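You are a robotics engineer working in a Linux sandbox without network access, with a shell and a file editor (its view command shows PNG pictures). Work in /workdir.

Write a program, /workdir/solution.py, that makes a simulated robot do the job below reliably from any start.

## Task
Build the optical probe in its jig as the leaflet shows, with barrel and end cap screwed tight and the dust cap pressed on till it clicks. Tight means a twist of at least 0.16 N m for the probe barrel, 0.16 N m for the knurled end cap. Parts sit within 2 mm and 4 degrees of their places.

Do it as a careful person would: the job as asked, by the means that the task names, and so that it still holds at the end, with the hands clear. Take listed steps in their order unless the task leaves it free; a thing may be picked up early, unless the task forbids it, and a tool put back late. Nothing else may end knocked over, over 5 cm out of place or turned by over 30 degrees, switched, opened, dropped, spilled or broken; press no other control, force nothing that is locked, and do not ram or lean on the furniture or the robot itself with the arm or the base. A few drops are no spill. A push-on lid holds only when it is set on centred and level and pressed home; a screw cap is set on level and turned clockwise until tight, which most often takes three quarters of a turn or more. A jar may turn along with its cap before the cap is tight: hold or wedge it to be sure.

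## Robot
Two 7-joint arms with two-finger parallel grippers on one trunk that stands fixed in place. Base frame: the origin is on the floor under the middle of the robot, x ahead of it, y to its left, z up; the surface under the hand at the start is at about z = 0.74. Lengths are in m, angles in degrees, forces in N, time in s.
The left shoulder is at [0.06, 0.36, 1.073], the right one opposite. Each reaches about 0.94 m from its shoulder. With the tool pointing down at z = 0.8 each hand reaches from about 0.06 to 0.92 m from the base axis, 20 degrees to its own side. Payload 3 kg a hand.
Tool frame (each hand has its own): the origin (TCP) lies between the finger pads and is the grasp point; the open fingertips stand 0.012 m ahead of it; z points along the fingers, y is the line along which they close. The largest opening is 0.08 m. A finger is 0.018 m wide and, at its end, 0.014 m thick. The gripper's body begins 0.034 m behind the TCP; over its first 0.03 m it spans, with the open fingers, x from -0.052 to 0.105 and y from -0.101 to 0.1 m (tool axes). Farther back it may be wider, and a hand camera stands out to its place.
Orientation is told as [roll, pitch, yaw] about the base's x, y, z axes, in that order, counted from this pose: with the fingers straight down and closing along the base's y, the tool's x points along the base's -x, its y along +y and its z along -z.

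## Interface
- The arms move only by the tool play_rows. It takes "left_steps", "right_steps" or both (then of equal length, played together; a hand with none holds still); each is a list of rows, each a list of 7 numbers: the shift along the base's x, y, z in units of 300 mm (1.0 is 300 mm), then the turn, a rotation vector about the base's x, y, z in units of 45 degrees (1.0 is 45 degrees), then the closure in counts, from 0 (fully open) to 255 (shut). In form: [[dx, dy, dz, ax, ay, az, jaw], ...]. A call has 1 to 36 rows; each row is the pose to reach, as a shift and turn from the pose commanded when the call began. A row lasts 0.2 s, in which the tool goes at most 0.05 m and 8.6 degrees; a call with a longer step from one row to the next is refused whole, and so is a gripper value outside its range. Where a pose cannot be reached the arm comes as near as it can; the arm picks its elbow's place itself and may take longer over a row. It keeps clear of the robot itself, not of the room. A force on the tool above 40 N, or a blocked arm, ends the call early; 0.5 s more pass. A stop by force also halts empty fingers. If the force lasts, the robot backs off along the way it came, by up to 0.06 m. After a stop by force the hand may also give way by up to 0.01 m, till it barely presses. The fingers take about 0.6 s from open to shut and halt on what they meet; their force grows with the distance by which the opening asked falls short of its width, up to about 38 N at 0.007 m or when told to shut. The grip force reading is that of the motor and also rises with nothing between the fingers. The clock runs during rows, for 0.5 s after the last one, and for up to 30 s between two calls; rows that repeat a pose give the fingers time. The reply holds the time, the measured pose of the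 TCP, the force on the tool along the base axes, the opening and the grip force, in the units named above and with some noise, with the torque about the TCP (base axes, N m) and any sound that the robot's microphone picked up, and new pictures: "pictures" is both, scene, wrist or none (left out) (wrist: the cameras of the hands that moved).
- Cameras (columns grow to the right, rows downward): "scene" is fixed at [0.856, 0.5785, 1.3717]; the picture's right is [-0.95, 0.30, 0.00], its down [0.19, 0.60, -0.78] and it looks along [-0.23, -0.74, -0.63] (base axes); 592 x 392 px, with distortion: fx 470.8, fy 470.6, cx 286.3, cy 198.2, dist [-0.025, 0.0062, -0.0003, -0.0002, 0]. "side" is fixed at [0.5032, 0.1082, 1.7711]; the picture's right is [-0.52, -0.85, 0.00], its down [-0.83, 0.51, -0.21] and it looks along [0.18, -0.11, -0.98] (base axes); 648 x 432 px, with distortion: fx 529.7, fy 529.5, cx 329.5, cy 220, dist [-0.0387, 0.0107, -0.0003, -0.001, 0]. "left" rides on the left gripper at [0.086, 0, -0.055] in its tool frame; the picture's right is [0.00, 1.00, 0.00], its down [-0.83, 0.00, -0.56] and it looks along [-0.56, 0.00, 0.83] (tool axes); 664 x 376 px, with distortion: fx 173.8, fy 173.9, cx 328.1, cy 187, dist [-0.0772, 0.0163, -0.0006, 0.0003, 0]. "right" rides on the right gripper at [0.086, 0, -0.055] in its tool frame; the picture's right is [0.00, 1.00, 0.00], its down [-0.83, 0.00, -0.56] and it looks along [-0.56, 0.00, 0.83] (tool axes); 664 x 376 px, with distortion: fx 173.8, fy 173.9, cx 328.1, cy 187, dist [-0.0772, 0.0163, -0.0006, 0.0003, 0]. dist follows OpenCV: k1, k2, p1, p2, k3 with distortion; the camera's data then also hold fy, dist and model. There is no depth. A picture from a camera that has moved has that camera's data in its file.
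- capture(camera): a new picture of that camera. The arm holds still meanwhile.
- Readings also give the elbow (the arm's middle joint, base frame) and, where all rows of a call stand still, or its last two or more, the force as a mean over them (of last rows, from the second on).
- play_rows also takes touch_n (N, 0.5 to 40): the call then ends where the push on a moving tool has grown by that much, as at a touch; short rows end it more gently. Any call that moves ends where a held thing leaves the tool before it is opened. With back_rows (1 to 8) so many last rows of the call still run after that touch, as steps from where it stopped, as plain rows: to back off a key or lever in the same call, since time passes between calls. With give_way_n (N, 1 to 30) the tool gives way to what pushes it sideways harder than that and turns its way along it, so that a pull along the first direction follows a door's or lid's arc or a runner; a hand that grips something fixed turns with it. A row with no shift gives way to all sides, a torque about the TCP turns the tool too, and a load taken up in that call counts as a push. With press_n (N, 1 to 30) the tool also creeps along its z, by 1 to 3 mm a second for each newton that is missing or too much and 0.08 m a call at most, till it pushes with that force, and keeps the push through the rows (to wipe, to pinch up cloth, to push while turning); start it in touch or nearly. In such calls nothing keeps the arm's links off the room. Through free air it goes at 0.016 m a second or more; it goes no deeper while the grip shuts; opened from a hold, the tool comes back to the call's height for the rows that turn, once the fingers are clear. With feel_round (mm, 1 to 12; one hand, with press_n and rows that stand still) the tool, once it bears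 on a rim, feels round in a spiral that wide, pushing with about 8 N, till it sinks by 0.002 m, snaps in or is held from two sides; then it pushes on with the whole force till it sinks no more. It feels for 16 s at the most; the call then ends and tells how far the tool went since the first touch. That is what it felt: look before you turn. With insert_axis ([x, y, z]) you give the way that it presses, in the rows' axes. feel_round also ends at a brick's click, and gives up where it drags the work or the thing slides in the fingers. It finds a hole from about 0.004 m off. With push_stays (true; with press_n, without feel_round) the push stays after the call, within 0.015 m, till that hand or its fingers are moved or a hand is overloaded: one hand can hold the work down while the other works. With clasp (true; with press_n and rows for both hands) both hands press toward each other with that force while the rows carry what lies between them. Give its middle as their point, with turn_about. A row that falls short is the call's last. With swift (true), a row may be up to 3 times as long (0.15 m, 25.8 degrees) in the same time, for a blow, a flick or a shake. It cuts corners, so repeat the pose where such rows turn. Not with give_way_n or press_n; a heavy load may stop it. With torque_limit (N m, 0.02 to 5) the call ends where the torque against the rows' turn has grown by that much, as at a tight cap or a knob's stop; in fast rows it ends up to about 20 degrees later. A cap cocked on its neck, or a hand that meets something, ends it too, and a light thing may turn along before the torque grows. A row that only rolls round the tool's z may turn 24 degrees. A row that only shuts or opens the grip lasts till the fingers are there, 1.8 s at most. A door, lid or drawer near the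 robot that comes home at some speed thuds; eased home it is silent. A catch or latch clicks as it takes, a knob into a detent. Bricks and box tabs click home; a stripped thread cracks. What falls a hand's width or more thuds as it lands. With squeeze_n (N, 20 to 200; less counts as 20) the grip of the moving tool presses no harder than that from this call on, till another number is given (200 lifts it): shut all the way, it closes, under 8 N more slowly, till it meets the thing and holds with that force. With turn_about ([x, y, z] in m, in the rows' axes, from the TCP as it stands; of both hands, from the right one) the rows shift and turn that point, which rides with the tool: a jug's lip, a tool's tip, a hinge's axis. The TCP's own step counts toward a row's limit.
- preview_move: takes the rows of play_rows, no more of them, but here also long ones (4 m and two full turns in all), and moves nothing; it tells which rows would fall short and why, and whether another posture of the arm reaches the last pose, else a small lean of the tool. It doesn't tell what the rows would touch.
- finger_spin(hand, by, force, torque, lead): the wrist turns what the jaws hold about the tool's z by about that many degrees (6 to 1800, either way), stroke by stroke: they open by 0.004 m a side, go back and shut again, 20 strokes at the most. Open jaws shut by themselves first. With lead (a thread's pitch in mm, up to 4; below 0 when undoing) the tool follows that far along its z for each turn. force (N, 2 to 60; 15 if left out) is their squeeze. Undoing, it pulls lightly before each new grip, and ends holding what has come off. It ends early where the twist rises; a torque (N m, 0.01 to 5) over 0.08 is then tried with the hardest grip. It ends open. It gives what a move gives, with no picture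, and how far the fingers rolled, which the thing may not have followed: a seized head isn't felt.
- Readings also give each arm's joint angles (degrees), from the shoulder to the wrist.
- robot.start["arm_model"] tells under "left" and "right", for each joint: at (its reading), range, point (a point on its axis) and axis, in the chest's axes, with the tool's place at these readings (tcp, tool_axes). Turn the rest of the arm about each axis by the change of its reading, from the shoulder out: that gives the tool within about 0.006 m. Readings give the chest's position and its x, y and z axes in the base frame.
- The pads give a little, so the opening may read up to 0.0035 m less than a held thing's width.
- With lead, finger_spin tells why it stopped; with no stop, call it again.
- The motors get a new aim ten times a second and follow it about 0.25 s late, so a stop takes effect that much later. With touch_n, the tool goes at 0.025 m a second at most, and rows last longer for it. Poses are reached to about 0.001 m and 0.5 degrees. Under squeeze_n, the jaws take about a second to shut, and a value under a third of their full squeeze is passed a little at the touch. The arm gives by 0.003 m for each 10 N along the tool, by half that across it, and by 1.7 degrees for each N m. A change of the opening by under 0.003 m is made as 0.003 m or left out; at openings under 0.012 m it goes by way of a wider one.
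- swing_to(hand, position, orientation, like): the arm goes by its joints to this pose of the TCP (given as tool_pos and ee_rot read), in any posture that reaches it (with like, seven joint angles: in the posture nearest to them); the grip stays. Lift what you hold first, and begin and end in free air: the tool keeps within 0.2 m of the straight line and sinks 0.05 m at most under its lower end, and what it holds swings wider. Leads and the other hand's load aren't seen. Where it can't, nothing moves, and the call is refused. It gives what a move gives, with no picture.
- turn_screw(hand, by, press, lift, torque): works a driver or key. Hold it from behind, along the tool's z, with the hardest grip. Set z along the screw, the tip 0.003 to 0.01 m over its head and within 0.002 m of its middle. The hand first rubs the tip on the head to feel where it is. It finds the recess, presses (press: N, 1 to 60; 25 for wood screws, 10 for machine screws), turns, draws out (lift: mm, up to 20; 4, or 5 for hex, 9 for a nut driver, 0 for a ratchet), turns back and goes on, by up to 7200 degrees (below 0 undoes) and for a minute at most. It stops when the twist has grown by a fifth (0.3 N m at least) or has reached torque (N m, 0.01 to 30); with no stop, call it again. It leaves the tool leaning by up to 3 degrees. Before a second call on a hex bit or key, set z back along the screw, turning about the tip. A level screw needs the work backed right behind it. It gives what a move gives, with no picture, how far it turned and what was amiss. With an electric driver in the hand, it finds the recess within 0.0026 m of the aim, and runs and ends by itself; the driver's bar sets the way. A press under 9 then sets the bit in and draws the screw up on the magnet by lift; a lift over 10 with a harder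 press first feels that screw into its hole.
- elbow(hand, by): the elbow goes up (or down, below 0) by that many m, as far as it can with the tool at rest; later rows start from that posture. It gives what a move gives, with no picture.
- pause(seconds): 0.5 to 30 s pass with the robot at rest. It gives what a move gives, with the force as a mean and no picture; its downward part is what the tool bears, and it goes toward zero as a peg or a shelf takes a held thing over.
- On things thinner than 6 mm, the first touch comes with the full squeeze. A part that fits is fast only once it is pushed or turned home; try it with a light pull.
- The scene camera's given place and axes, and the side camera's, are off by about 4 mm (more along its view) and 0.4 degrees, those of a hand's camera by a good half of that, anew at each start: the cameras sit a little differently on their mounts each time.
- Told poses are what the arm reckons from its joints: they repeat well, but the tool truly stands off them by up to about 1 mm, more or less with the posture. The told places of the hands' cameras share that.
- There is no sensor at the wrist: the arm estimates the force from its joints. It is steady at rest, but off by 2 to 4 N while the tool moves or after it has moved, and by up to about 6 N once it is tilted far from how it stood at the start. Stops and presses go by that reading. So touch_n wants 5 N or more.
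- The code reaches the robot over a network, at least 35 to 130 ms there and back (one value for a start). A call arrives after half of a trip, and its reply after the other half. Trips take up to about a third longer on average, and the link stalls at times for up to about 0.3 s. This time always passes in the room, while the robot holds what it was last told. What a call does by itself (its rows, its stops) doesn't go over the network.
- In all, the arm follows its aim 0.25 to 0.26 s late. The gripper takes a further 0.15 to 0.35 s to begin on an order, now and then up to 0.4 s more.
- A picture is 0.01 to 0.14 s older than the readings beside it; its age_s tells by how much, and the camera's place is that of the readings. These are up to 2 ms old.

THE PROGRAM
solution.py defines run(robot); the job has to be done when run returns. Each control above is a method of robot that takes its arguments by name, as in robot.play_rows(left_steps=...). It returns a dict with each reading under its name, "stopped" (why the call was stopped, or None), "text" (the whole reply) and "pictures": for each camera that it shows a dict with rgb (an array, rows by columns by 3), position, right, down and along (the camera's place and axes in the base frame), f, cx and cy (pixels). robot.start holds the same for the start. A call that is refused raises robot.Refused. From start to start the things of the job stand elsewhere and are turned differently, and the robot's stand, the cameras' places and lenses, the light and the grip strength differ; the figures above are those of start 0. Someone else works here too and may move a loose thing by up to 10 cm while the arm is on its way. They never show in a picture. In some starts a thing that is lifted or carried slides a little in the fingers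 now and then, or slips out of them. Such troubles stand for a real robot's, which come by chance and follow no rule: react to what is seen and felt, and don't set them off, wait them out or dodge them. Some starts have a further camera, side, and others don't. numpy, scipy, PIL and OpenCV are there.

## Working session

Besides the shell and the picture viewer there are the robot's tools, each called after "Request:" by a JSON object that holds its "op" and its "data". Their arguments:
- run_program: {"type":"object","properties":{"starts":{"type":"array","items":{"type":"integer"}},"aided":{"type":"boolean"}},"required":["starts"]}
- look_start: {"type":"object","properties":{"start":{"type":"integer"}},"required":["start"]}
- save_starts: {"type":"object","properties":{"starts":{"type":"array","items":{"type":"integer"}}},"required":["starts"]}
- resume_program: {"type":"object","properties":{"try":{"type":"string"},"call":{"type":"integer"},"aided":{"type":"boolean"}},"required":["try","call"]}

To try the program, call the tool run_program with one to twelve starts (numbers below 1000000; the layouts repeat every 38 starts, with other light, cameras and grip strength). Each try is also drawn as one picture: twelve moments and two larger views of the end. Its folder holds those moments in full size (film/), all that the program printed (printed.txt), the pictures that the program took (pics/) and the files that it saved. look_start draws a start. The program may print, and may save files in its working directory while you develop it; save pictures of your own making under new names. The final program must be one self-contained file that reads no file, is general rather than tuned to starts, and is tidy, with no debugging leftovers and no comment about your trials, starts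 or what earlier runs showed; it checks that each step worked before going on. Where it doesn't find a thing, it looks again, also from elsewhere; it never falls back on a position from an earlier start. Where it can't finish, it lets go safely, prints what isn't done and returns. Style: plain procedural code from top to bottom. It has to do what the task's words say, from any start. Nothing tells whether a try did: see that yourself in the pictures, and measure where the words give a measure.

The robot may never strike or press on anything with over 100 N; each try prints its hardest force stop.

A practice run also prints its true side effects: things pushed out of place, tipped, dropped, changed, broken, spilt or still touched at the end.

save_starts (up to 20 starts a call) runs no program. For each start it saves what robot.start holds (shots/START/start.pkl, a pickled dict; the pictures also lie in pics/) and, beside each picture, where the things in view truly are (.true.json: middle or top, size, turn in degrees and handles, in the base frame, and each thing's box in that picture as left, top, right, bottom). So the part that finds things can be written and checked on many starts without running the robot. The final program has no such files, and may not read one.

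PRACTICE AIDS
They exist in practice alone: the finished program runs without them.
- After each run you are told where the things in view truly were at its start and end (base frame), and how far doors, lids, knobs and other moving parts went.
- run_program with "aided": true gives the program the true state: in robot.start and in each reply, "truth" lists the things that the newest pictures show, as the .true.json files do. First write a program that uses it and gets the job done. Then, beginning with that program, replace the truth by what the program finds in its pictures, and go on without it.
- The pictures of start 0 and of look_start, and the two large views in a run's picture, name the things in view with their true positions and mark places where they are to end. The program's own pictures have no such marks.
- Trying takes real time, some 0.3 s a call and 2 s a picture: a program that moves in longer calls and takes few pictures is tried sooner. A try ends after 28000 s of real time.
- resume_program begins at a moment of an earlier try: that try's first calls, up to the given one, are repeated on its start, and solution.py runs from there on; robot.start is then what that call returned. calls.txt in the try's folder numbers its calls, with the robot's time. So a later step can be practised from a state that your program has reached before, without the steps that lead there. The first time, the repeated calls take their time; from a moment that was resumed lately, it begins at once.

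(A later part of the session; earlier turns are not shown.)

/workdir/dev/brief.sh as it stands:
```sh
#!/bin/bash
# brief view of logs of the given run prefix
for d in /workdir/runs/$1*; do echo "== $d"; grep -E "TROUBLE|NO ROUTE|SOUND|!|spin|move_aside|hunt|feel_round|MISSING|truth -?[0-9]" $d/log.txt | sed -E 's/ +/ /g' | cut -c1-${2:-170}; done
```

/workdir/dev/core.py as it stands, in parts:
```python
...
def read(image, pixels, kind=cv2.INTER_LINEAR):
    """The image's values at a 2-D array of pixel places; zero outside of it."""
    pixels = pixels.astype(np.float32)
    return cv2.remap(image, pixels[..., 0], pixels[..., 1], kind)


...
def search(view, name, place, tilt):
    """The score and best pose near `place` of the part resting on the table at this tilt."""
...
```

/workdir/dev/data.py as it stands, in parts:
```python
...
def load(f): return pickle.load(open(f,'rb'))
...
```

Request:
{"op": "run_program", "data": {"starts": [8,9,10,11,13,15,17,18,19,52,67,20], "aided": true}}

```text
start 8: the program ran to its end; ended at 965 s after 444 calls; force stops 0; side effects: none; picture: runs/035_start8/film.png
truly, at the start (base frame, m): probe nose middle [0.802, 0.208, 0.764], turned 5.0 degrees; blue lens cell middle [0.686, -0.435, 0.751], turned 8.0 degrees; spacer tube middle [0.604, -0.022, 0.753], turned 80.0 degrees; red aperture stop middle [0.537, -0.099, 0.749], turned -23.0 degrees; green lens cell middle [0.709, 0.193, 0.75], turned -170.0 degrees; black baffle ring middle [0.681, -0.553, 0.749], turned -63.0 degrees; purple filter cell middle [0.806, 0.017, 0.749], turned -169.0 degrees; pressure ring middle [0.783, -0.336, 0.749], turned -55.0 degrees; probe barrel middle [0.826, -0.229, 0.765], turned -140.0 degrees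; knurled end cap middle [0.614, -0.212, 0.757], turned -73.0 degrees; dust cap middle [0.61, -0.128, 0.75], turned -84.0 degrees
truly, at the end (base frame, m): probe nose middle [0.71, -0.15, 0.776], turned 31.0 degrees; blue lens cell middle [0.71, -0.15, 0.806], turned 21.0 degrees; spacer tube middle [0.709, -0.15, 0.824], turned 69.0 degrees; red aperture stop middle [0.71, -0.15, 0.84], turned -15.0 degrees; green lens cell middle [0.71, -0.15, 0.853], turned -159.0 degrees; black baffle ring middle [0.71, -0.15, 0.867], turned -54.0 degrees; purple filter cell middle [0.71, -0.15, 0.879], turned 36.0 degrees; pressure ring middle [0.71, -0.15, 0.892], turned 10.0 degrees; probe barrel middle [0.71, -0.15, 0.85], turned -88.0 degrees; knurled end cap middle [0.71, -0.15, 0.919], turned -74.0 degrees; dust cap middle [0.71, -0.15, 0.935], turned -77.0 degrees
The probe is built.

start 9: the program ran to its end; ended at 934 s after 432 calls; force stops 0; side effects: none; picture: runs/035_start9/film.png
truly, at the start (base frame, m): probe nose middle [0.539, -0.363, 0.764], turned 179.0 degrees; blue lens cell middle [0.822, -0.284, 0.751], turned 58.0 degrees; spacer tube middle [0.782, 0.141, 0.753], turned -165.0 degrees; red aperture stop middle [0.656, -0.392, 0.749], turned 103.0 degrees; green lens cell middle [0.709, -0.065, 0.75], turned 10.0 degrees; black baffle ring middle [0.553, -0.255, 0.749], turned 113.0 degrees; purple filter cell middle [0.618, 0.198, 0.749], turned 59.0 degrees; pressure ring middle [0.758, -0.37, 0.749], turned 52.0 degrees; probe barrel middle [0.793, -0.096, 0.765], turned 83.0 degrees; knurled end cap middle [0.72, -0.512, 0.757], turned -148.0 degrees; dust cap middle [0.806, -0.226, 0.75], turned 103.0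 degrees
truly, at the end (base frame, m): probe nose middle [0.71, -0.2, 0.776], turned 152.0 degrees; blue lens cell middle [0.71, -0.2, 0.806], turned 55.0 degrees; spacer tube middle [0.71, -0.2, 0.824], turned -163.0 degrees; red aperture stop middle [0.71, -0.2, 0.84], turned 107.0 degrees; green lens cell middle [0.71, -0.2, 0.853], turned 47.0 degrees; black baffle ring middle [0.71, -0.2, 0.867], turned 118.0 degrees; purple filter cell middle [0.71, -0.2, 0.879], turned 67.0 degrees; pressure ring middle [0.71, -0.201, 0.892], turned 57.0 degrees; probe barrel middle [0.71, -0.2, 0.85], turned -28.0 degrees; knurled end cap middle [0.71, -0.2, 0.919], turned -151.0 degrees; dust cap middle [0.71, -0.2, 0.934], turned 93.0 degrees
The probe is built.

start 10: the program ran to its end; ended at 986 s after 470 calls; force stops 0; side effects: none; picture: runs/035_start10/film.png
truly, at the start (base frame, m): probe nose middle [0.52, 0.247, 0.764], turned 110.0 degrees; blue lens cell middle [0.428, -0.132, 0.751], turned -95.0 degrees; spacer tube middle [0.774, -0.007, 0.753], turned -16.0 degrees; red aperture stop middle [0.487, -0.339, 0.749], turned -80.0 degrees; green lens cell middle [0.533, -0.049, 0.75], turned 112.0 degrees; black baffle ring middle [0.708, -0.205, 0.749], turned 149.0 degrees; purple filter cell middle [0.544, 0.359, 0.749], turned 118.0 degrees; pressure ring middle [0.614, 0.057, 0.749], turned -37.0 degrees; probe barrel middle [0.732, 0.233, 0.765], turned 46.0 degrees; knurled end cap middle [0.625, -0.29, 0.757], turned 86.0 degrees; dust cap middle [0.717, -0.289, 0.75], turned -103.0 degrees
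truly, at the end (base frame, m): probe nose middle [0.66, -0.05, 0.776], turned 91.0 degrees; spacer tube middle [0.66, -0.05, 0.824], turned -8.0 degrees; red aperture stop middle [0.661, -0.05, 0.84], turned -76.0 degrees; green lens cell middle [0.661, -0.05, 0.853], turned 112.0 degrees; black baffle ring middle [0.661, -0.05, 0.867], turned -159.0 degrees; purple filter cell middle [0.661, -0.05, 0.879], turned 127.0 degrees; pressure ring middle [0.661, -0.05, 0.892], turned -12.0 degrees; probe barrel middle [0.66, -0.05, 0.85], turned 67.0 degrees; knurled end cap middle [0.66, -0.05, 0.919], turned 83.0 degrees; dust cap middle [0.66, -0.05, 0.934], turned -109.0 degrees
While mounting the probe nose: the probe nose slipped out of the fingers.
While mounting the black baffle ring: the black baffle ring slipped out of the fingers.
While mounting the purple filter cell: the purple filter cell slipped out of the fingers.
The probe is built.

start 11: the program ran to its end; ended at 935 s after 441 calls; force stops 0; side effects: none; picture: runs/035_start11/film.png
truly, at the start (base frame, m): probe nose middle [0.777, -0.023, 0.764], turned 101.0 degrees; blue lens cell middle [0.64, -0.503, 0.751], turned 159.0 degrees; spacer tube middle [0.547, 0.048, 0.753], turned -108.0 degrees; red aperture stop middle [0.513, -0.228, 0.749], turned 110.0 degrees; green lens cell middle [0.805, -0.096, 0.75], turned -160.0 degrees; black baffle ring middle [0.776, -0.221, 0.749], turned 68.0 degrees; purple filter cell middle [0.624, 0.132, 0.749], turned -163.0 degrees; pressure ring middle [0.571, -0.068, 0.749], turned -101.0 degrees; probe barrel middle [0.44, 0.091, 0.765], turned -21.0 degrees; knurled end cap middle [0.673, -0.292, 0.757], turned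 -33.0 degrees; dust cap middle [0.702, -0.024, 0.75], turned 73.0 degrees; probe leaflet middle [0.961, -0.116, 0.873], turned -89.0 degrees
truly, at the end (base frame, m): probe nose middle [0.66, -0.15, 0.776], turned 90.0 degrees; spacer tube middle [0.66, -0.15, 0.824], turned -118.0 degrees; red aperture stop middle [0.66, -0.15, 0.84], turned 106.0 degrees; green lens cell middle [0.66, -0.15, 0.853], turned -134.0 degrees; black baffle ring middle [0.66, -0.15, 0.867], turned 76.0 degrees; purple filter cell middle [0.66, -0.15, 0.879], turned -164.0 degrees; pressure ring middle [0.66, -0.15, 0.892], turned -104.0 degrees; probe barrel middle [0.66, -0.15, 0.85], turned -44.0 degrees; knurled end cap middle [0.66, -0.15, 0.919], turned -132.0 degrees; dust cap middle [0.66, -0.15, 0.934], turned 54.0 degrees
While mounting the knurled end cap: the knurled end cap slipped out of the fingers.
The probe is built.

start 13: the program ran to its end; ended at 1149 s after 516 calls; force stops 0; side effects: none; picture: runs/035_start13/film.png
truly, at the start (base frame, m): probe nose middle [0.578, 0.137, 0.764], turned -180.0 degrees; blue lens cell middle [0.507, -0.397, 0.751], turned 99.0 degrees; spacer tube middle [0.689, -0.04, 0.753], turned 17.0 degrees; red aperture stop middle [0.47, -0.304, 0.749], turned 42.0 degrees; green lens cell middle [0.55, 0.014, 0.75], turned -117.0 degrees; black baffle ring middle [0.691, -0.459, 0.749], turned 11.0 degrees; purple filter cell middle [0.697, 0.187, 0.749], turned 25.0 degrees; pressure ring middle [0.847, -0.058, 0.749], turned 55.0 degrees; probe barrel middle [0.794, 0.094, 0.765], turned -66.0 degrees; knurled end cap middle [0.86, -0.338, 0.757], turned -18.0 degrees; dust cap middle [0.633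, -0.331, 0.75], turned 40.0 degrees
truly, at the end (base frame, m): probe nose middle [0.71, -0.15, 0.776], turned -150.0 degrees; blue lens cell middle [0.71, -0.149, 0.806], turned 83.0 degrees; spacer tube middle [0.71, -0.149, 0.824], turned 67.0 degrees; red aperture stop middle [0.71, -0.15, 0.84], turned 45.0 degrees; green lens cell middle [0.71, -0.149, 0.853], turned -110.0 degrees; purple filter cell middle [0.71, -0.15, 0.879], turned 33.0 degrees; pressure ring middle [0.71, -0.15, 0.892], turned -55.0 degrees; probe barrel middle [0.71, -0.15, 0.85], turned 39.0 degrees; knurled end cap middle [0.71, -0.15, 0.919], turned -25.0 degrees; dust cap middle [0.71, -0.15, 0.934], turned 36.0 degrees
While mounting the probe nose: the knurled end cap slipped out of the fingers.
While mounting the blue lens cell: the blue lens cell slipped out of the fingers.
While mounting the green lens cell: the green lens cell is no longer where it was.
The probe is built.

start 15: the program ran to its end; ended at 1061 s after 500 calls; force stops 0; side effects: none; picture: runs/035_start15/film.png
truly, at the start (base frame, m): probe nose middle [0.51, 0.03, 0.764], turned -70.0 degrees; blue lens cell middle [0.652, 0.016, 0.751], turned -87.0 degrees; spacer tube middle [0.574, 0.312, 0.753], turned 86.0 degrees; red aperture stop middle [0.561, -0.219, 0.749], turned 68.0 degrees; green lens cell middle [0.714, 0.107, 0.75], turned -85.0 degrees; black baffle ring middle [0.549, -0.489, 0.749], turned 39.0 degrees; purple filter cell middle [0.778, 0.081, 0.749], turned -89.0 degrees; pressure ring middle [0.561, -0.297, 0.749], turned -18.0 degrees; probe barrel middle [0.775, -0.024, 0.765], turned -144.0 degrees; knurled end cap middle [0.416, -0.338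, 0.757], turned 124.0 degrees; dust cap middle [0.765, -0.171, 0.75], turned 100.0 degrees
truly, at the end (base frame, m): probe nose middle [0.66, -0.1, 0.776], turned -90.0 degrees; blue lens cell middle [0.66, -0.1, 0.806], turned -45.0 degrees; spacer tube middle [0.66, -0.1, 0.824], turned 75.0 degrees; green lens cell middle [0.66, -0.1, 0.853], turned -69.0 degrees; black baffle ring middle [0.66, -0.1, 0.867], turned 41.0 degrees; purple filter cell middle [0.66, -0.1, 0.879], turned -109.0 degrees; pressure ring middle [0.66, -0.1, 0.892], turned -25.0 degrees; probe barrel middle [0.66, -0.1, 0.85], turned -101.0 degrees; knurled end cap middle [0.66, -0.1, 0.919], turned 121.0 degrees; dust cap middle [0.66, -0.1, 0.934], turned 100.0 degrees
While mounting the purple filter cell: the purple filter cell slipped out of the fingers.
The probe is built.

start 17: the program ran to its end; ended at 905 s after 428 calls; force stops 0; side effects: none; picture: runs/035_start17/film.png
truly, at the start (base frame, m): probe nose middle [0.506, 0.043, 0.764], turned -175.0 degrees; blue lens cell middle [0.737, -0.293, 0.751], turned -65.0 degrees; spacer tube middle [0.57, 0.139, 0.753], turned 163.0 degrees; red aperture stop middle [0.575, -0.196, 0.749], turned -87.0 degrees; green lens cell middle [0.836, 0.234, 0.75], turned 162.0 degrees; black baffle ring middle [0.445, -0.323, 0.749], turned -48.0 degrees; purple filter cell middle [0.779, -0.038, 0.749], turned 140.0 degrees; pressure ring middle [0.524, -0.086, 0.749], turned -23.0 degrees; probe barrel middle [0.712, 0.108, 0.765], turned -21.0 degrees; knurled end cap middle [0.6, 0.062, 0.757], turned 54.0 degrees; dust cap middle [0.807, -0.242, 0.75], turned -33.0 degrees
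truly, at the end (base frame, m): probe nose middle [0.66, -0.05, 0.776], turned -149.0 degrees; blue lens cell middle [0.66, -0.05, 0.806], turned -43.0 degrees; spacer tube middle [0.66, -0.05, 0.824], turned 180.0 degrees; red aperture stop middle [0.66, -0.05, 0.84], turned -90.0 degrees; green lens cell middle [0.66, -0.05, 0.853], turned 171.0 degrees; black baffle ring middle [0.66, -0.05, 0.867], turned -54.0 degrees; purple filter cell middle [0.659, -0.05, 0.879], turned 118.0 degrees; pressure ring middle [0.66, -0.05, 0.892], turned -24.0 degrees; probe barrel middle [0.66, -0.05, 0.85], turned 62.0 degrees; knurled end cap middle [0.66, -0.05, 0.919], turned 60.0 degrees; dust cap middle [0.66, -0.05, 0.934], turned -87.0 degrees
The probe is built.

start 18: the program ran to its end; ended at 1368 s after 610 calls; force stops 1, the hardest at 54 N; side effects: op stop on the floor; picture: runs/035_start18/film.png
truly, at the start (base frame, m): probe nose middle [0.4, 0.103, 0.764], turned 40.0 degrees; blue lens cell middle [0.515, -0.329, 0.751], turned 13.0 degrees; spacer tube middle [0.816, 0.072, 0.753], turned 156.0 degrees; red aperture stop middle [0.416, -0.139, 0.749], turned -82.0 degrees; green lens cell middle [0.638, 0.058, 0.75], turned -19.0 degrees; black baffle ring middle [0.603, -0.425, 0.749], turned -79.0 degrees; purple filter cell middle [0.722, 0.105, 0.749], turned -16.0 degrees; pressure ring middle [0.41, -0.058, 0.749], turned 125.0 degrees; probe barrel middle [0.533, -0.006, 0.765], turned -165.0 degrees; knurled end cap middle [0.725, -0.118, 0.757], turned 90.0 degrees; dust cap middle [0.631, 0.127, 0.75], turned -130.0 degrees
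truly, at the end (base frame, m): probe nose middle [0.61, -0.1, 0.776], turned 30.0 degrees; blue lens cell middle [0.611, -0.1, 0.806], turned 10.0 degrees; spacer tube middle [0.611, -0.1, 0.824], turned -41.0 degrees; red aperture stop middle [0.165, -0.047, 0.049], turned -131.0 degrees; green lens cell middle [0.666, 0.073, 0.75], turned -120.0 degrees; black baffle ring middle [0.603, -0.425, 0.749], turned -79.0 degrees; purple filter cell middle [0.722, 0.105, 0.749], turned -16.0 degrees; pressure ring middle [0.41, -0.058, 0.749], turned 125.0 degrees; probe barrel middle [0.605, 0.082, 0.765], turned 163.0 degrees; knurled end cap middle [0.723, -0.165, 0.757], turned 88.0 degrees; dust cap middle [0.635, 0.15, 0.75], turned 154.0 degrees
While mounting the probe nose: the spacer tube slipped out of the fingers.
While mounting the probe nose: the knurled end cap slipped out of the fingers.
While mounting the spacer tube: the left hand did not get there (stopped in row 21 (left hand): the force on the tool passed its limit at 54 N (the readings are from after the stop); the commanded pose is now the measured one).
While mounting the red aperture stop: the red aperture stop slipped out of the fingers.
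While mounting the red aperture stop: the red aperture stop was not found.
While mounting the red aperture stop: the red aperture stop was not found.
While mounting the red aperture stop: the red aperture stop was not found.
While mounting the red aperture stop: the red aperture stop was not found.
While mounting the red aperture stop: the red aperture stop was not found.
While mounting the red aperture stop: the red aperture stop was not found.
While mounting the red aperture stop: the red aperture stop was not found.
Not done: red aperture stop, green lens cell, black baffle ring, purple filter cell, pressure ring, probe barrel, knurled end cap, dust cap.

start 19: the program ran to its end; ended at 913 s after 426 calls; force stops 0; side effects: none; picture: runs/035_start19/film.png
truly, at the start (base frame, m): probe nose middle [0.609, -0.01, 0.764], turned -82.0 degrees; blue lens cell middle [0.688, -0.172, 0.751], turned -159.0 degrees; spacer tube middle [0.562, 0.087, 0.753], turned 0.0 degrees; red aperture stop middle [0.825, -0.245, 0.749], turned -149.0 degrees; green lens cell middle [0.575, 0.175, 0.75], turned 1.0 degrees; black baffle ring middle [0.717, -0.297, 0.749], turned -35.0 degrees; purple filter cell middle [0.759, 0.288, 0.749], turned -162.0 degrees; pressure ring middle [0.894, -0.194, 0.749], turned -6.0 degrees; probe barrel middle [0.755, 0.17, 0.765], turned 83.0 degrees; knurled end cap middle [0.647, -0.379, 0.757], turned 114.0 degrees; dust cap middle [0.819, -0.378, 0.75], turned -47.0 degrees
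truly, at the end (base frame, m): probe nose middle [0.76, -0.05, 0.776], turned -90.0 degrees; blue lens cell middle [0.76, -0.05, 0.806], turned -160.0 degrees; spacer tube middle [0.76, -0.05, 0.824], turned 4.0 degrees; red aperture stop middle [0.76, -0.05, 0.84], turned -136.0 degrees; green lens cell middle [0.76, -0.05, 0.853], turned -1.0 degrees; black baffle ring middle [0.76, -0.05, 0.867], turned -42.0 degrees; purple filter cell middle [0.76, -0.05, 0.879], turned -163.0 degrees; pressure ring middle [0.76, -0.05, 0.892], turned 122.0 degrees; probe barrel middle [0.76, -0.05, 0.85], turned 70.0 degrees; knurled end cap middle [0.76, -0.05, 0.919], turned 114.0 degrees; dust cap middle [0.76, -0.05, 0.934], turned -46.0 degrees
While mounting the red aperture stop: the red aperture stop is no longer where it was.
The probe is built.

start 52: the program ran to its end; ended at 1088 s after 497 calls; force stops 0; side effects: none; picture: runs/035_start52/film.png
truly, at the start (base frame, m): probe nose middle [0.796, 0.195, 0.764], turned -131.0 degrees; blue lens cell middle [0.713, -0.218, 0.751], turned -91.0 degrees; spacer tube middle [0.588, 0.022, 0.753], turned -145.0 degrees; red aperture stop middle [0.847, -0.289, 0.749], turned -114.0 degrees; green lens cell middle [0.78, 0.002, 0.75], turned 18.0 degrees; black baffle ring middle [0.886, -0.446, 0.749], turned -81.0 degrees; purple filter cell middle [0.652, -0.132, 0.749], turned 89.0 degrees; pressure ring middle [0.577, -0.329, 0.749], turned 16.0 degrees; probe barrel middle [0.863, -0.144, 0.765], turned 103.0 degrees; knurled end cap middle [0.648, -0.455, 0.757], turned -77.0 degrees; dust cap middle [0.64, -0.348, 0.75], turned 40.0 degrees
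truly, at the end (base frame, m): probe nose middle [0.76, -0.1, 0.776], turned -150.0 degrees; blue lens cell middle [0.76, -0.1, 0.806], turned -104.0 degrees; spacer tube middle [0.76, -0.1, 0.824], turned -164.0 degrees; red aperture stop middle [0.76, -0.1, 0.84], turned 90.0 degrees; green lens cell middle [0.76, -0.1, 0.853], turned 17.0 degrees; black baffle ring middle [0.76, -0.1, 0.867], turned 46.0 degrees; purple filter cell middle [0.76, -0.1, 0.879], turned 82.0 degrees; pressure ring middle [0.76, -0.1, 0.892], turned 14.0 degrees; probe barrel middle [0.76, -0.1, 0.85], turned -75.0 degrees; knurled end cap middle [0.76, -0.1, 0.919], turned -82.0 degrees; dust cap middle [0.76, -0.1, 0.934], turned 39.0 degrees
While mounting the probe nose: the red aperture stop slipped out of the fingers.
The probe is built.

start 67: the program ran to its end; ended at 1048 s after 456 calls; force stops 0; side effects: none; picture: runs/035_start67/film.png
truly, at the start (base frame, m): probe nose middle [0.55, -0.102, 0.764], turned -44.0 degrees; blue lens cell middle [0.547, -0.248, 0.751], turned 61.0 degrees; spacer tube middle [0.722, 0.125, 0.753], turned 112.0 degrees; red aperture stop middle [0.687, -0.323, 0.749], turned 22.0 degrees; green lens cell middle [0.509, 0.259, 0.75], turned -123.0 degrees; black baffle ring middle [0.489, -0.316, 0.749], turned -106.0 degrees; purple filter cell middle [0.445, 0.079, 0.749], turned -9.0 degrees; pressure ring middle [0.785, -0.221, 0.749], turned 57.0 degrees; probe barrel middle [0.731, -0.125, 0.765], turned -87.0 degrees; knurled end cap middle [0.739, -0.483, 0.757], turned -114.0 degrees; dust cap middle [0.816, -0.057, 0.75], turned -4.0 degrees
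truly, at the end (base frame, m): probe nose middle [0.66, -0.15, 0.776], turned -31.0 degrees; spacer tube middle [0.66, -0.15, 0.824], turned 141.0 degrees; red aperture stop middle [0.66, -0.15, 0.84], turned 14.0 degrees; green lens cell middle [0.66, -0.15, 0.853], turned -114.0 degrees; black baffle ring middle [0.66, -0.15, 0.867], turned -101.0 degrees; purple filter cell middle [0.66, -0.15, 0.879], turned -11.0 degrees; pressure ring middle [0.66, -0.15, 0.892], turned 63.0 degrees; probe barrel middle [0.66, -0.15, 0.85], turned -36.0 degrees; knurled end cap middle [0.66, -0.15, 0.919], turned -119.0 degrees; dust cap middle [0.66, -0.15, 0.934], turned -12.0 degrees
While mounting the red aperture stop: the red aperture stop did not go in.
The probe is built.

start 20: the program ran to its end; ended at 896 s after 396 calls; force stops 0; side effects: none; picture: runs/035_start20/film.png
truly, at the start (base frame, m): probe nose middle [0.699, 0.089, 0.764], turned -97.0 degrees; blue lens cell middle [0.727, -0.332, 0.751], turned -9.0 degrees; spacer tube middle [0.641, 0.017, 0.753], turned 60.0 degrees; red aperture stop middle [0.466, -0.323, 0.749], turned 86.0 degrees; green lens cell middle [0.718, -0.187, 0.75], turned 80.0 degrees; black baffle ring middle [0.645, -0.224, 0.749], turned 72.0 degrees; purple filter cell middle [0.654, 0.274, 0.749], turned 43.0 degrees; pressure ring middle [0.439, -0.073, 0.749], turned -54.0 degrees; probe barrel middle [0.551, 0.155, 0.765], turned -80.0 degrees; knurled end cap middle [0.78, -0.41, 0.757], turned 60.0 degrees; dust cap middle [0.74, -0.25, 0.75], turned -117.0 degrees; probe leaflet middle [0.893, -0.108, 0.873], turned -85.0 degrees
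truly, at the end (base frame, m): probe nose middle [0.61, -0.1, 0.776], turned -89.0 degrees; blue lens cell middle [0.61, -0.1, 0.806], turned -12.0 degrees; spacer tube middle [0.61, -0.1, 0.824], turned 43.0 degrees; red aperture stop middle [0.61, -0.1, 0.84], turned 73.0 degrees; green lens cell middle [0.61, -0.1, 0.853], turned 74.0 degrees; black baffle ring middle [0.61, -0.1, 0.867], turned 82.0 degrees; purple filter cell middle [0.61, -0.1, 0.879], turned 44.0 degrees; pressure ring middle [0.611, -0.1, 0.892], turned -72.0 degrees; probe barrel middle [0.61, -0.1, 0.85], turned -43.0 degrees; knurled end cap middle [0.61, -0.1, 0.919], turned 65.0 degrees; dust cap middle [0.61, -0.1, 0.934], turned -112.0 degrees
The probe is built.
```

```bash
cd /workdir; dev/brief.sh 035_start18 150 | grep -v hunt | head -40; for s in 10 11 13 15 52; do grep -B2 -E "left the tool" runs/035_start$s/log.txt | sed -E 's/ +/ /g' | cut -c1-110; done
```

```text
== /workdir/runs/035_start18
 88.7 32 move_aside spacer tube ([0.8143 0.0703 0.74] [0 0 1]) stand=False
 108.8 44 ! play_rows stopped in row 4 (left hand): the held thing left the tool; the commanded pose is now the measured one 
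 108.8 44 TROUBLE the spacer tube slipped out of the fingers
 133.4 52 move_aside knurled end cap ([0.7246 -0.1187 0.74] [0 0 1]) stand=False
 147.1 59 ! play_rows stopped in row 6 (right hand): the held thing left the tool; the commanded pose is now the measured one 
 147.1 59 TROUBLE the knurled end cap slipped out of the fingers
 192.6 86 -> -19.09 truth -15.9
 296.4 138 move_aside spacer tube ([0.7847 0.0207 0.766] [0 0 -1])
 334.5 151 ! play_rows stopped in row 21 (left hand): the force on the tool passed its limit at 54 N (the readings are from after the stop); the comma
 334.5 151 TROUBLE the left hand did not get there (stopped in row 21 (left hand): the force on the tool passed its limit at 54 N (the readings are fr
 364.3 164 move_aside spacer tube ([0.5399 0.0967 0.766] [0 0 -1])
 402.6 176 move_aside spacer tube ([0.5102 0.1282 0.766] [0 0 -1])
 457.8 192 move_aside spacer tube ([0.5097 0.1296 0.766] [0 0 -1])
 599.8 253 ! play_rows stopped in row 10 (right hand): the held thing left the tool; the commanded pose is now the measured one 
 599.8 253 TROUBLE the red aperture stop slipped out of the fingers
 605.9 256 SOUND ['heard: thud, thud']
 605.9 256 ! play_rows {'heard': 'thud, thud'}
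 704.9 302 TROUBLE the red aperture stop was not found
 808.0 349 TROUBLE the red aperture stop was not found
 911.9 397 TROUBLE the red aperture stop was not found
 1020.8 448 TROUBLE the red aperture stop was not found
 1133.7 501 TROUBLE the red aperture stop was not found
 1247.8 555 TROUBLE the red aperture stop was not found
 1358.8 608 TROUBLE the red aperture stop was not found
 115.2 54 key_in
 115.2 54 hex_yaw
 116.9 55 ! play_rows stopped in row 4 (right hand): the held thing left the tool; the commanded pose is now t
--
 351.6 204 take right black baffle ring [0.7084 -0.2064 0.76 -1.669 0 0]
 364.1 214 -> None grasp (([-0.0001 -0 0.0202] [0.0035 -0 -1]) ([-0.0018 -0.0013 0.0212] [0.0035 -0 -1])) o=0.
 365.9 215 ! play_rows stopped in row 4 (right hand): the held thing left the tool; the commanded pose is now 
--
 450.3 260 -> None grasp (([-0.0005 -0 0.0204] [0 0 -1]) ([0.0011 0.0007 0.0224] [0 0 -1])) o=0.0396
 450.3 260 put_down left [0.45 0.22 0.76 10.25 0 0]
 452.4 261 ! play_rows stopped in row 6 (left hand): the held thing left the tool; the commanded pose is now t
 677.2 348 -> None grasp (([0.0001 -0 0.0194] [0.0035 -0 -1]) ([0.002 -0.0001 0.018] [0.0035 -0 -1])) o=0.0500
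 679.7 349 SOUND ['heard: thud']
 679.7 349 ! play_rows stopped in row 8 (right hand): the held thing left the tool; the commanded pose is now 
 116.9 53 -> None grasp (([0.0036 -0 0.0198] [-0.1719 0 -0.9851]) ([0.002 -0.0001 0.0201] [-0.1719 0 -0.9851])
 116.9 53 put_down right [0.72 -0.53 0.76 -14.44 -10 0]
 118.8 54 ! play_rows stopped in row 4 (right hand): the held thing left the tool; the commanded pose is now t
--
 184.8 92 take right blue lens cell [0.5078 -0.3976 0.76 -4.799 0 0]
 197.7 102 -> None grasp (([0.0005 -0 0.0208] [0.0052 0 -1]) ([-0.0012 0.0001 0.0216] [0.0052 -0 -1])) o=0.038
 200.1 103 ! play_rows stopped in row 6 (right hand): the held thing left the tool; the commanded pose is now 
 486.3 274 -> None grasp (([-0.0012 0 0.0195] [0.0017 0 -1]) ([-0.0013 0.0015 0.0202] [0.0017 0 -1])) o=0.0381
 488.9 275 SOUND ['heard: thud']
 488.9 275 ! play_rows stopped in row 8 (right hand): the held thing left the tool; the commanded pose is now 
 89.5 38 -> None grasp (([0.0037 -0 0.0195] [-0.1685 -0 -0.9857]) ([0.0022 -0.0011 0.0207] [-0.1685 -0 -0.9857
 89.5 38 put_down right [0.75 -0.32 0.76 33.32 -10 0]
 91.4 39 ! play_rows stopped in row 5 (right hand): the held thing left the tool; the commanded pose is now th
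```

View /workdir/runs/035_start18/film.png

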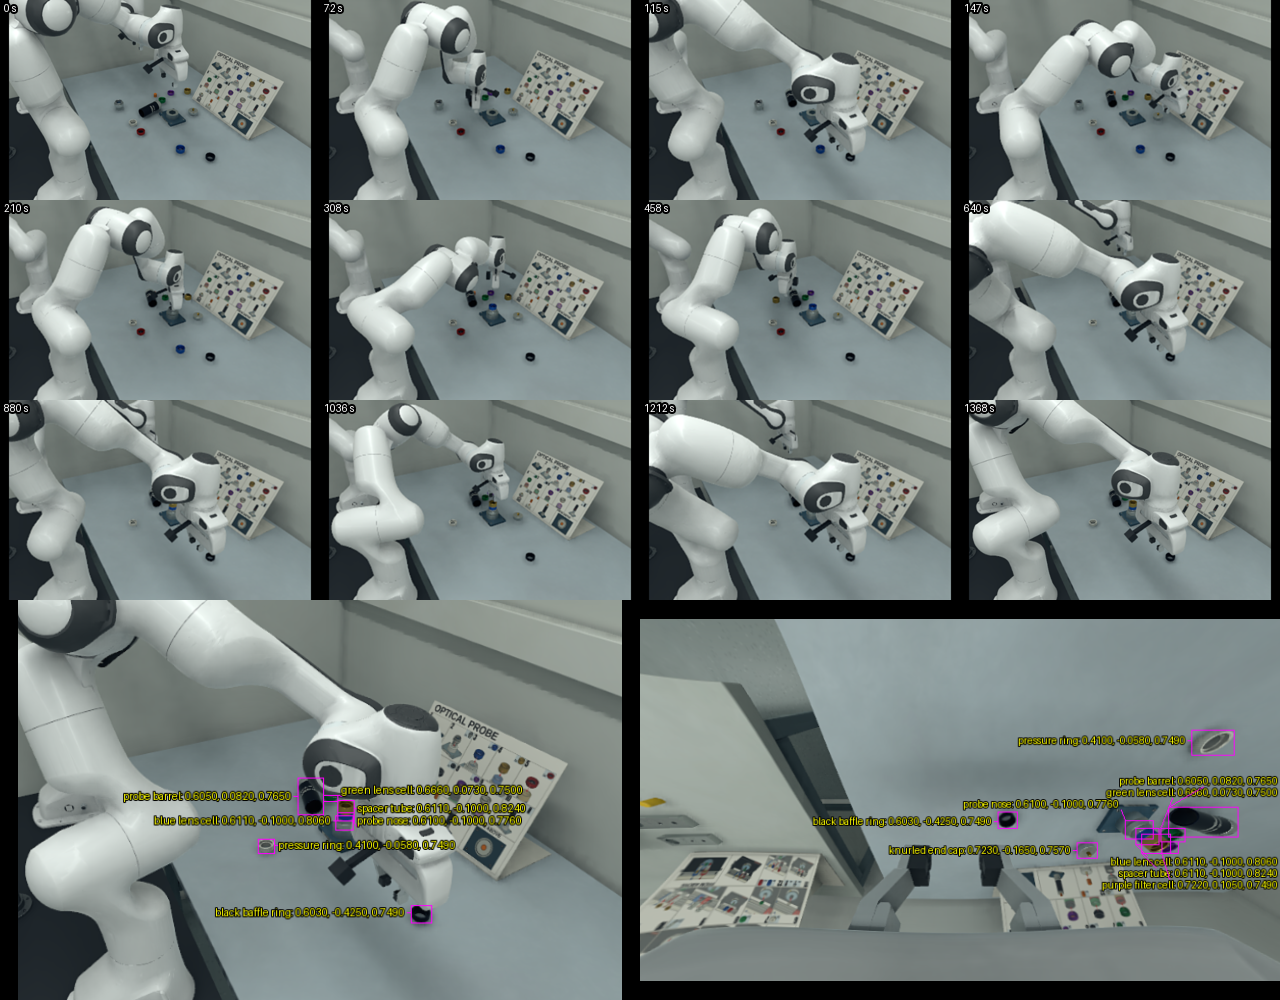

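```bash
cd /workdir; awk '($2>=136 && $2<=166) || ($2>=236 && $2<=258)' runs/035_start18/log.txt | sed -E 's/ +/ /g' | cut -c1-170; sed -n '146,153p;252,257p' runs/035_start18/calls.txt | tr '\n' ';'; ls runs/035_start18/film runs/035_start18/pics | head -40 | tr '\n' ' '
```

```text
 296.4 138 -> ([0.7847 0.0207 0.766] [0 0 -1]) truth err [-1.3 -0.3 0. ] tilt 180/180 az -159
 296.4 138 move_aside spacer tube ([0.7847 0.0207 0.766] [0 0 -1])
 296.4 138 take left spacer tube [0.7847 0.0207 0.7573 -10.09 -10 0]
 329.3 150 -> None grasp (([-0.0013 0 -0.0083] [0.1719 -0 0.9851]) ([-0.0033 -0.0002 -0.0042] [0.1719 -0 0.9851])) o=0.0386
 329.3 150 put_down left [0.54 0.1 0.7573 -118.4 -10 0]
 334.5 151 ! play_rows stopped in row 21 (left hand): the force on the tool passed its limit at 54 N (the readings are from after the stop); the commanded pose is now the
 334.5 151 TROUBLE the left hand did not get there (stopped in row 21 (left hand): the force on the tool passed its limit at 54 N (the readings are from after the stop); 
 334.5 151 make_safe
 334.5 151 put_down left [0.5399 0.0999 0.7578 -118.4 -9.315 0]
 336.1 152 elbow left [0.2779, 0.3021, 1.3089] [0.5464 0.098 0.794 -118.7 -9.215 3.257]
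 341.9 156 review_stack spacer tube
 341.9 156 feel_top spacer tube 8 0.05
 354.4 160 press 8 25
 360.1 161 -> None [0.6095 -0.0998 0.8296 0.1998 -0.1 -0.1] F[-3.4, -1.5, 7.8] o=0.0297
 361.3 162 -> -0.0194 
 361.3 162 -> False 
 361.3 162 insert spacer tube
 361.3 162 fetch spacer tube
 361.3 162 locate spacer tube
 364.3 164 -> ([0.5399 0.0967 0.766] [0 0 -1]) truth err [-1.1 -0.3 0. ] tilt 180/180 az -51
 364.3 164 move_aside spacer tube ([0.5399 0.0967 0.766] [0 0 -1])
 364.3 164 take right spacer tube [0.5399 0.0967 0.757 -16.42 0 0]
 573.1 236 press 8 12
 576.2 237 -> None [0.6095 -0.1001 0.8499 0.0007 -0.2 0.2] F[-2.0, -2.6, 8.3] o=0.0306
 577.2 238 -> 0.0009 
 578.6 240 -> None off [0.32 0.78] truth err [-1.5 0.4 0. ] tilt 0/0
 578.6 240 insert red aperture stop
 578.6 240 fetch red aperture stop
 578.6 240 locate red aperture stop
 584.0 242 -> ([0.4144 -0.139 0.74] [0 0 1]) truth err [-1.6 0. 0. ] tilt 0/0
 584.0 242 take right red aperture stop [0.4144 -0.139 0.76 1.951 0 0]
 596.8 252 -> None grasp (([-0.0008 0 0.0203] [0.007 -0 -1]) ([-0.0008 0.0001 0.0202] [0.007 0 -1])) o=0.0389
 599.8 253 ! play_rows stopped in row 10 (right hand): the held thing left the tool; the commanded pose is now the measured one 
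 599.8 253 TROUBLE the red aperture stop slipped out of the fingers
 599.8 253 make_safe
 599.8 253 review_stack red aperture stop
 599.8 253 feel_top red aperture stop 8 0.05
 605.9 256 SOUND ['heard: thud, thud']
 605.9 256 ! play_rows {'heard': 'thud, thud'}
 605.9 256 press 8 25
 611.5 257 -> None [0.6101 -0.1 0.8499 0.2 0 0] F[-3.0, -2.4, 7.6] o=0.0299
 612.7 258 -> -0.0111 
 612.7 258 -> False 
 612.7 258 insert red aperture stop
 612.7 258 fetch red aperture stop
 612.7 258 locate red aperture stop
 612.7 258 hunt red aperture stop
146 323.9 s play_rows;147 325.2 s play_rows;148 327.2 s play_rows;149 329.3 s play_rows;150 329.5 s capture;151 334.5 s play_rows;152 336.1 s elbow;153 338.0 s play_rows;252 597.0 s capture;253 599.8 s play_rows;254 601.2 s play_rows;255 602.7 s play_rows;256 605.9 s play_rows;257 611.5 s play_rows;runs/035_start18/film: 00_0s.png 01_72s.png 02_115s.png 03_147s.png 04_210s.png 05_308s.png 06_458s.png 07_640s.png 08_880s.png 09_1036s.png 10_1212s.png 11_1368s.png  runs/035_start18/pics: 000_left.json 000_left.png 000_right.json 000_right.png 000_scene.json 000_scene.png 000_side.json 000_side.png 003_left.json 003_left.png 006_left.json 006_left.png 010_right.json 010_right.png 012_right.json 012_right.png 015_right.json 015_right.png 017_right.json 017_right.png 021_right.json 021_right.png 024_right.json 024_right.png 028_right.json 
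```

```bash
cd /workdir; cat > dev/slips.py <<'E'
import sys,glob,re,pickle,numpy as np
np.set_printoptions(precision=3,suppress=True)
for d in sorted(glob.glob('/workdir/runs/%s*'%sys.argv[1])):
    L=open(d+'/log.txt').read().split('\n')
    for i,l in enumerate(L):
        m=re.search(r'^ *\S+ +(\d+) +TROUBLE the (.*) slipped',l)
        if not m: continue
        n,name=int(m[1]),m[2]; row=re.search(r'row (\d+)',L[i-1]); 
        st=pickle.load(open(d+'/s%03d.pkl'%n,'rb'))
        tk=[x for x in L[:i] if ' take ' in x][-1]; tk=re.search(r'\[(\S+ \S+)',tk)[1]
        end=None
        for v in sorted(glob.glob(d+'/v*.pkl')):
            if int(v[-7:-4])>n:
                t=[t for t in pickle.load(open(v,'rb'))['dev']['truth'] or [] if t['name']==name]
                if t: end=t[0]; break
        print(d[-8:],name[:12],'row',row and row[1],'from',tk,'hand at',st['last'][name],'->',end and (np.array(end['centre']),end['tilt']))
E
python3 dev/slips.py 035; python3 - <<'E'
import pickle,numpy as np
np.set_printoptions(precision=3,suppress=True)
d='/workdir/runs/035_start18/'
import glob
for v in sorted(glob.glob(d+'v*.pkl')):
    if int(v[-7:-4])<200:
        p=pickle.load(open(v,'rb'))['dev']; t=[t for t in p['truth'] if t['name']=='probe barrel']; b=p['state']['loose'].get('probe barrel')
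        if t: print(v[-7:-4],np.array(t[0]['centre']),t[0]['yaw'], b and (b[0]+b[1]*.0595),end=' | ')
E
```

```text
_start10 probe nose row 4 from 0.52 0.2462 hand at [0.544 0.194 0.844] -> (array([0.521, 0.246, 0.764]), 0)
_start10 black baffle row 4 from 0.7084 -0.2064 hand at [ 0.709 -0.207  0.898] -> (array([ 0.728, -0.208,  0.749]), 0)
_start10 purple filte row 6 from 0.5441 0.3582 hand at [0.481 0.266 0.82 ] -> (array([0.505, 0.295, 0.749]), 0)
_start11 knurled end  row 8 from 0.673 -0.2905 hand at [ 0.663 -0.19   0.952] -> (array([ 0.664, -0.238,  0.757]), 0)
_start13 knurled end  row 4 from 0.8608 -0.3385 hand at [ 0.823 -0.39   0.832] -> (array([ 0.86 , -0.338,  0.757]), 0)
_start13 blue lens ce row 6 from 0.5078 -0.3976 hand at [ 0.568 -0.326  0.845] -> (array([ 0.51 , -0.374,  0.751]), 0)
_start15 purple filte row 8 from 0.5711 0.07 hand at [ 0.637 -0.059  0.916] -> (array([ 0.648, -0.006,  0.749]), 0)
_start18 spacer tube row 4 from 0.8143 0.0703 hand at [0.78  0.077 0.835] -> (array([0.786, 0.021, 0.753]), 180)
_start18 knurled end  row 6 from 0.7246 -0.1187 hand at [ 0.721 -0.227  0.832] -> (array([ 0.723, -0.165,  0.757]), 0)
_start18 red aperture row 10 from 0.4144 -0.139 hand at [ 0.608 -0.101  0.877] -> (array([ 0.165, -0.047,  0.049]), 90)
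_start52 red aperture row 5 from 0.8483 -0.2906 hand at [ 0.78  -0.311  0.832] -> (array([ 0.836, -0.379,  0.749]), 180)
003 [ 0.533 -0.006  0.765] -165.0 None | 005 [ 0.533 -0.006  0.765] -165.0 None | 008 [ 0.533 -0.006  0.765] -165.0 None | 010 [ 0.533 -0.006  0.765] -165.0 None | 012 [ 0.533 -0.006  0.765] -165.0 None | 014 [ 0.533 -0.006  0.765] -165.0 None | 017 [ 0.533 -0.006  0.765] -165.0 [ 0.53  -0.008  0.765] | 020 [ 0.533 -0.006  0.765] -165.0 [ 0.53  -0.008  0.765] | 023 [ 0.533 -0.006  0.765] -165.0 [ 0.53  -0.008  0.765] | 026 [0.586 0.089 0.765] 163.0 [ 0.53  -0.008  0.765] | 029 [0.585 0.09  0.765] 163.0 [ 0.53  -0.008  0.765] | 032 [0.585 0.09  0.765] 163.0 [ 0.53  -0.008  0.765] | 036 [0.585 0.09  0.765] 163.0 [ 0.53  -0.008  0.765] | 043 [0.585 0.09  0.765] 163.0 [ 0.53  -0.008  0.765] | 052 [0.585 0.09  0.765] 163.0 [ 0.53  -0.008  0.765] | 055 [0.585 0.09  0.765] 163.0 [ 0.53  -0.008  0.765] | 058 [0.585 0.09  0.765] 163.0 [ 0.53  -0.008  0.765] | 066 [0.585 0.09  0.765] 163.0 [ 0.53  -0.008  0.765] | 069 [0.585 0.09  0.765] 163.0 [ 0.53  -0.008  0.765] | 076 [0.585 0.09  0.765] 163.0 [ 0.53  -0.008  0.765] | 082 [0.585 0.09  0.765] 163.0 [ 0.53  -0.008  0.765] | 086 [0.585 0.09  0.765] 163.0 [ 0.53  -0.008  0.765] | 099 [0.585 0.09  0.765] 163.0 [ 0.53  -0.008  0.765] | 101 [0.585 0.09  0.765] 163.0 [ 0.53  -0.008  0.765] | 104 [0.585 0.09  0.765] 163.0 [ 0.53  -0.008  0.765] | 111 [0.585 0.09  0.765] 163.0 [ 0.53  -0.008  0.765] | 117 [0.585 0.09  0.765] 163.0 [ 0.53  -0.008  0.765] | 131 [0.585 0.09  0.765] 163.0 [ 0.53  -0.008  0.765] | 135 [0.585 0.09  0.765] 163.0 [ 0.53  -0.008  0.765] | 138 [0.585 0.09  0.765] 163.0 [ 0.53  -0.008  0.765] | 143 [0.585 0.09  0.765] 163.0 [ 0.53  -0.008  0.765] | 150 [0.585 0.09  0.765] 163.0 [ 0.53  -0.008  0.765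] | 164 [0.605 0.082 0.765] 163.0 [ 0.53  -0.008  0.765] | 167 [0.605 0.082 0.765] 163.0 [0.604 0.082 0.765] | 170 [0.605 0.082 0.765] 163.0 [0.604 0.082 0.765] | 186 [0.605 0.082 0.765] 163.0 [0.604 0.082 0.765] | 192 [0.605 0.082 0.765] 163.0 [0.604 0.082 0.765] | 195 [0.605 0.082 0.765] 163.0 [0.604 0.082 0.765] | 
```

```bash
cd /workdir; n=$(grep -m1 TROUBLE runs/035_start67/log.txt | awk '{print $2}'); awk -v n=$n '($2>=n-32 && $2<=n+48)' runs/035_start67/log.txt | sed -E 's/ +/ /g' | cut -c1-170; cat > dev/mover.py <<'E'
import sys,glob,re,pickle,numpy as np
np.set_printoptions(precision=3,suppress=True)
for d in sorted(glob.glob('/workdir/runs/%s*'%sys.argv[1])):
    pos={}; touched=set(); out=[]
    L=open(d+'/log.txt').read()
    takes=[(int(a),b) for a,b in re.findall(r'^ *\S+ +(\d+) +take \w+ (.*?) \[',L,re.M)]
    for v in sorted(glob.glob(d+'/v*.pkl')):
        n=int(v[-7:-4]); p=pickle.load(open(v,'rb'))['dev']
        for t in p['truth'] or []:
            c=np.array(t['centre']); k=t['name']
            if k in pos and np.linalg.norm(c-pos[k][1])>0.004 and not any(b==k and a+7<n for a,b in takes): out.append('%s %d-%d %.0fmm tilt %s (%s)'%(k[:12],pos[k][0],n,1000*np.linalg.norm(c-pos[k][1]),t['tilt'],p['by']))
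            pos[k]=n,c
    print(d[-8:],out)
E
python3 dev/mover.py 035
```

```text
 322.3 179 -> None grasp (([0.0006 0 0.0201] [-0.0035 -0 -1]) ([-0.0005 0.0012 0.0211] [-0.0035 -0 -1])) o=0.0384
 330.6 184 check_grasp right
 330.6 185 -> slid [0. 1.4 0. ] truth err [-0.3 2.2 -0.4] tilt 1/0
 337.0 190 push_in red aperture stop 0.003
 337.0 190 press 10 11
 339.8 191 -> None togo 4.9 [0.6627 -0.1487 0.856 0.0014 -0.4 0.2] F[-4.4, -1.9, 11.0] o=0.0378
 339.8 191 press 10 8
 342.0 192 -> None togo 4.9 [0.6627 -0.1487 0.856 0.0014 -0.4 0.2] F[-4.6, -1.9, 10.9] o=0.0378
 342.0 192 press 12 3 feel_round=3
 358.8 193 -> None togo 4.0 [0.6609 -0.1502 0.8551 0.301 -0.6 0.1] F[2.5, -2.5, 6.5] o=0.0378
 358.8 193 press 10 8
 361.0 194 -> None togo 3.9 [0.6608 -0.1502 0.855 -0.0983 -0.5 0.2] F[1.7, -1.0, 10.3] o=0.0378
 361.0 194 press 12 3 feel_round=3
 377.9 195 -> None togo 3.9 [0.6604 -0.1477 0.855 -1.201 -0.2 -0.2] F[-3.2, -2.9, 7.2] o=0.0378
 377.9 195 press 10 8
 380.1 196 -> None togo 3.9 [0.6606 -0.1475 0.855 -0.2995 -0.3 0.1] F[-3.7, -3.0, 9.9] o=0.0378
 380.1 196 press 12 3 feel_round=3
 396.9 197 -> None togo 4.0 [0.6623 -0.1464 0.8551 0.3997 -0.1 -0.2] F[-3.8, -4.7, 7.0] o=0.0378
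 396.9 197 press 10 8
 399.1 198 -> None togo 4.0 [0.6624 -0.1464 0.8551 0.1997 -0.1 -0.2] F[-3.9, -5.2, 10.5] o=0.0378
 399.1 198 press 12 3 feel_round=3
 415.9 199 -> None togo 3.9 [0.6622 -0.1469 0.855 2.9 0.1 0] F[-3.2, -2.6, 5.6] o=0.0378
 415.9 199 press 10 8
 418.1 200 -> None togo 3.9 [0.6624 -0.1467 0.855 2.8 0.1 -0.1] F[-4.2, -3.5, 9.6] o=0.0378
 418.1 200 press 12 3 feel_round=3
 434.9 201 -> None togo 3.9 [0.6619 -0.1508 0.855 4.403 -0.4 0.4] F[-1.6, 1.8, 6.1] o=0.0378
 434.9 201 press 10 8
 437.1 202 -> None togo 3.9 [0.6618 -0.1508 0.855 4.902 -0.4 0.3] F[-2.2, 0.6, 9.0] o=0.0378
 437.1 202 press 12 3 feel_round=3
 453.9 203 -> None togo 4.4 [0.6614 -0.1521 0.8555 5.906 -0.4 0.8] F[0.4, 6.5, 5.2] o=0.0378
 453.9 203 TROUBLE the red aperture stop did not go in
 453.9 203 make_safe
 453.9 203 put_down right [0.5707 -0.3214 0.7601 4.485 -0.2 0]
 461.4 207 review_stack red aperture stop
 461.4 207 feel_top red aperture stop 8 0.05
 468.4 210 press 8 25
 474.1 211 -> None [0.6614 -0.1476 0.8493 0.0003 -0.2 0.1] F[-1.7, -0.3, 7.6] o=0.0298
 475.2 212 -> -0.0117 
 475.2 212 -> False 
 475.2 212 insert red aperture stop
 475.2 212 fetch red aperture stop
 475.2 212 locate red aperture stop
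 478.7 214 -> ([0.5687 -0.3235 0.74] [0 0 1]) truth err [-0.3 2.5 0. ] tilt 0/0
 478.7 214 take right red aperture stop [0.5687 -0.3235 0.76 4.103 0 0]
 491.5 224 -> None grasp (([-0.0005 0 0.0198] [-0.0017 0 -1]) ([-0.0015 0.0012 0.0197] [-0.0017 -0 -1])) o=0.0382
 495.0 225 check_grasp right
 495.0 226 -> slid [0. 1.1 0. ] truth err [ 0.1 2.6 -0.8] tilt 0/0
 496.7 227 push_in red aperture stop 0.003
 496.7 227 press 10 11
 499.5 228 -> None togo -1.0 [0.6605 -0.1485 0.8498 0 -0.2 0] F[-3.0, -1.1, 10.4] o=0.0382
 502.4 230 finish red aperture stop
 502.4 230 feel_top red aperture stop 8
 505.0 232 press 8 12
 508.0 233 -> None [0.6614 -0.1474 0.8612 -0.1002 -0.1 -0.1] F[-3.3, -1.1, 7.8] o=0.0302
 509.0 234 -> 0.0002 
 510.4 236 -> None off [1.03 0.54] truth err [0.3 1.6 0. ] tilt 0/0
 510.4 236 insert green lens cell
 510.4 236 fetch green lens cell
 510.4 236 locate green lens cell
 514.8 238 -> ([0.5079 0.2613 0.74] [0 0 1]) truth err [-1.1 2.3 0.5] tilt 0/0
 514.8 238 take right green lens cell [0.5079 0.2613 0.76 -5.789 0 0]
 527.5 248 -> None grasp (([-0.0002 0 0.0206] [-0.007 0 -1]) ([0.0009 0.0012 0.018] [-0.007 -0 -1])) o=0.0393
_start10 []
_start11 []
_start13 ['green lens c 225-228 83mm tilt 0 (take)']
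_start15 []
_start17 []
_start18 ['green lens c 23-26 32mm tilt 0 (measure_jig)', 'probe barrel 23-26 109mm tilt 91 (measure_jig)', 'dust cap 23-26 23mm tilt 0 (measure_jig)', 'probe barrel 150-164 22mm tilt 91 (look_at)']
_start19 ['red aperture 138-141 76mm tilt 0 (take)']
_start20 []
_start52 []
_start67 []
5_start8 []
5_start9 []
```

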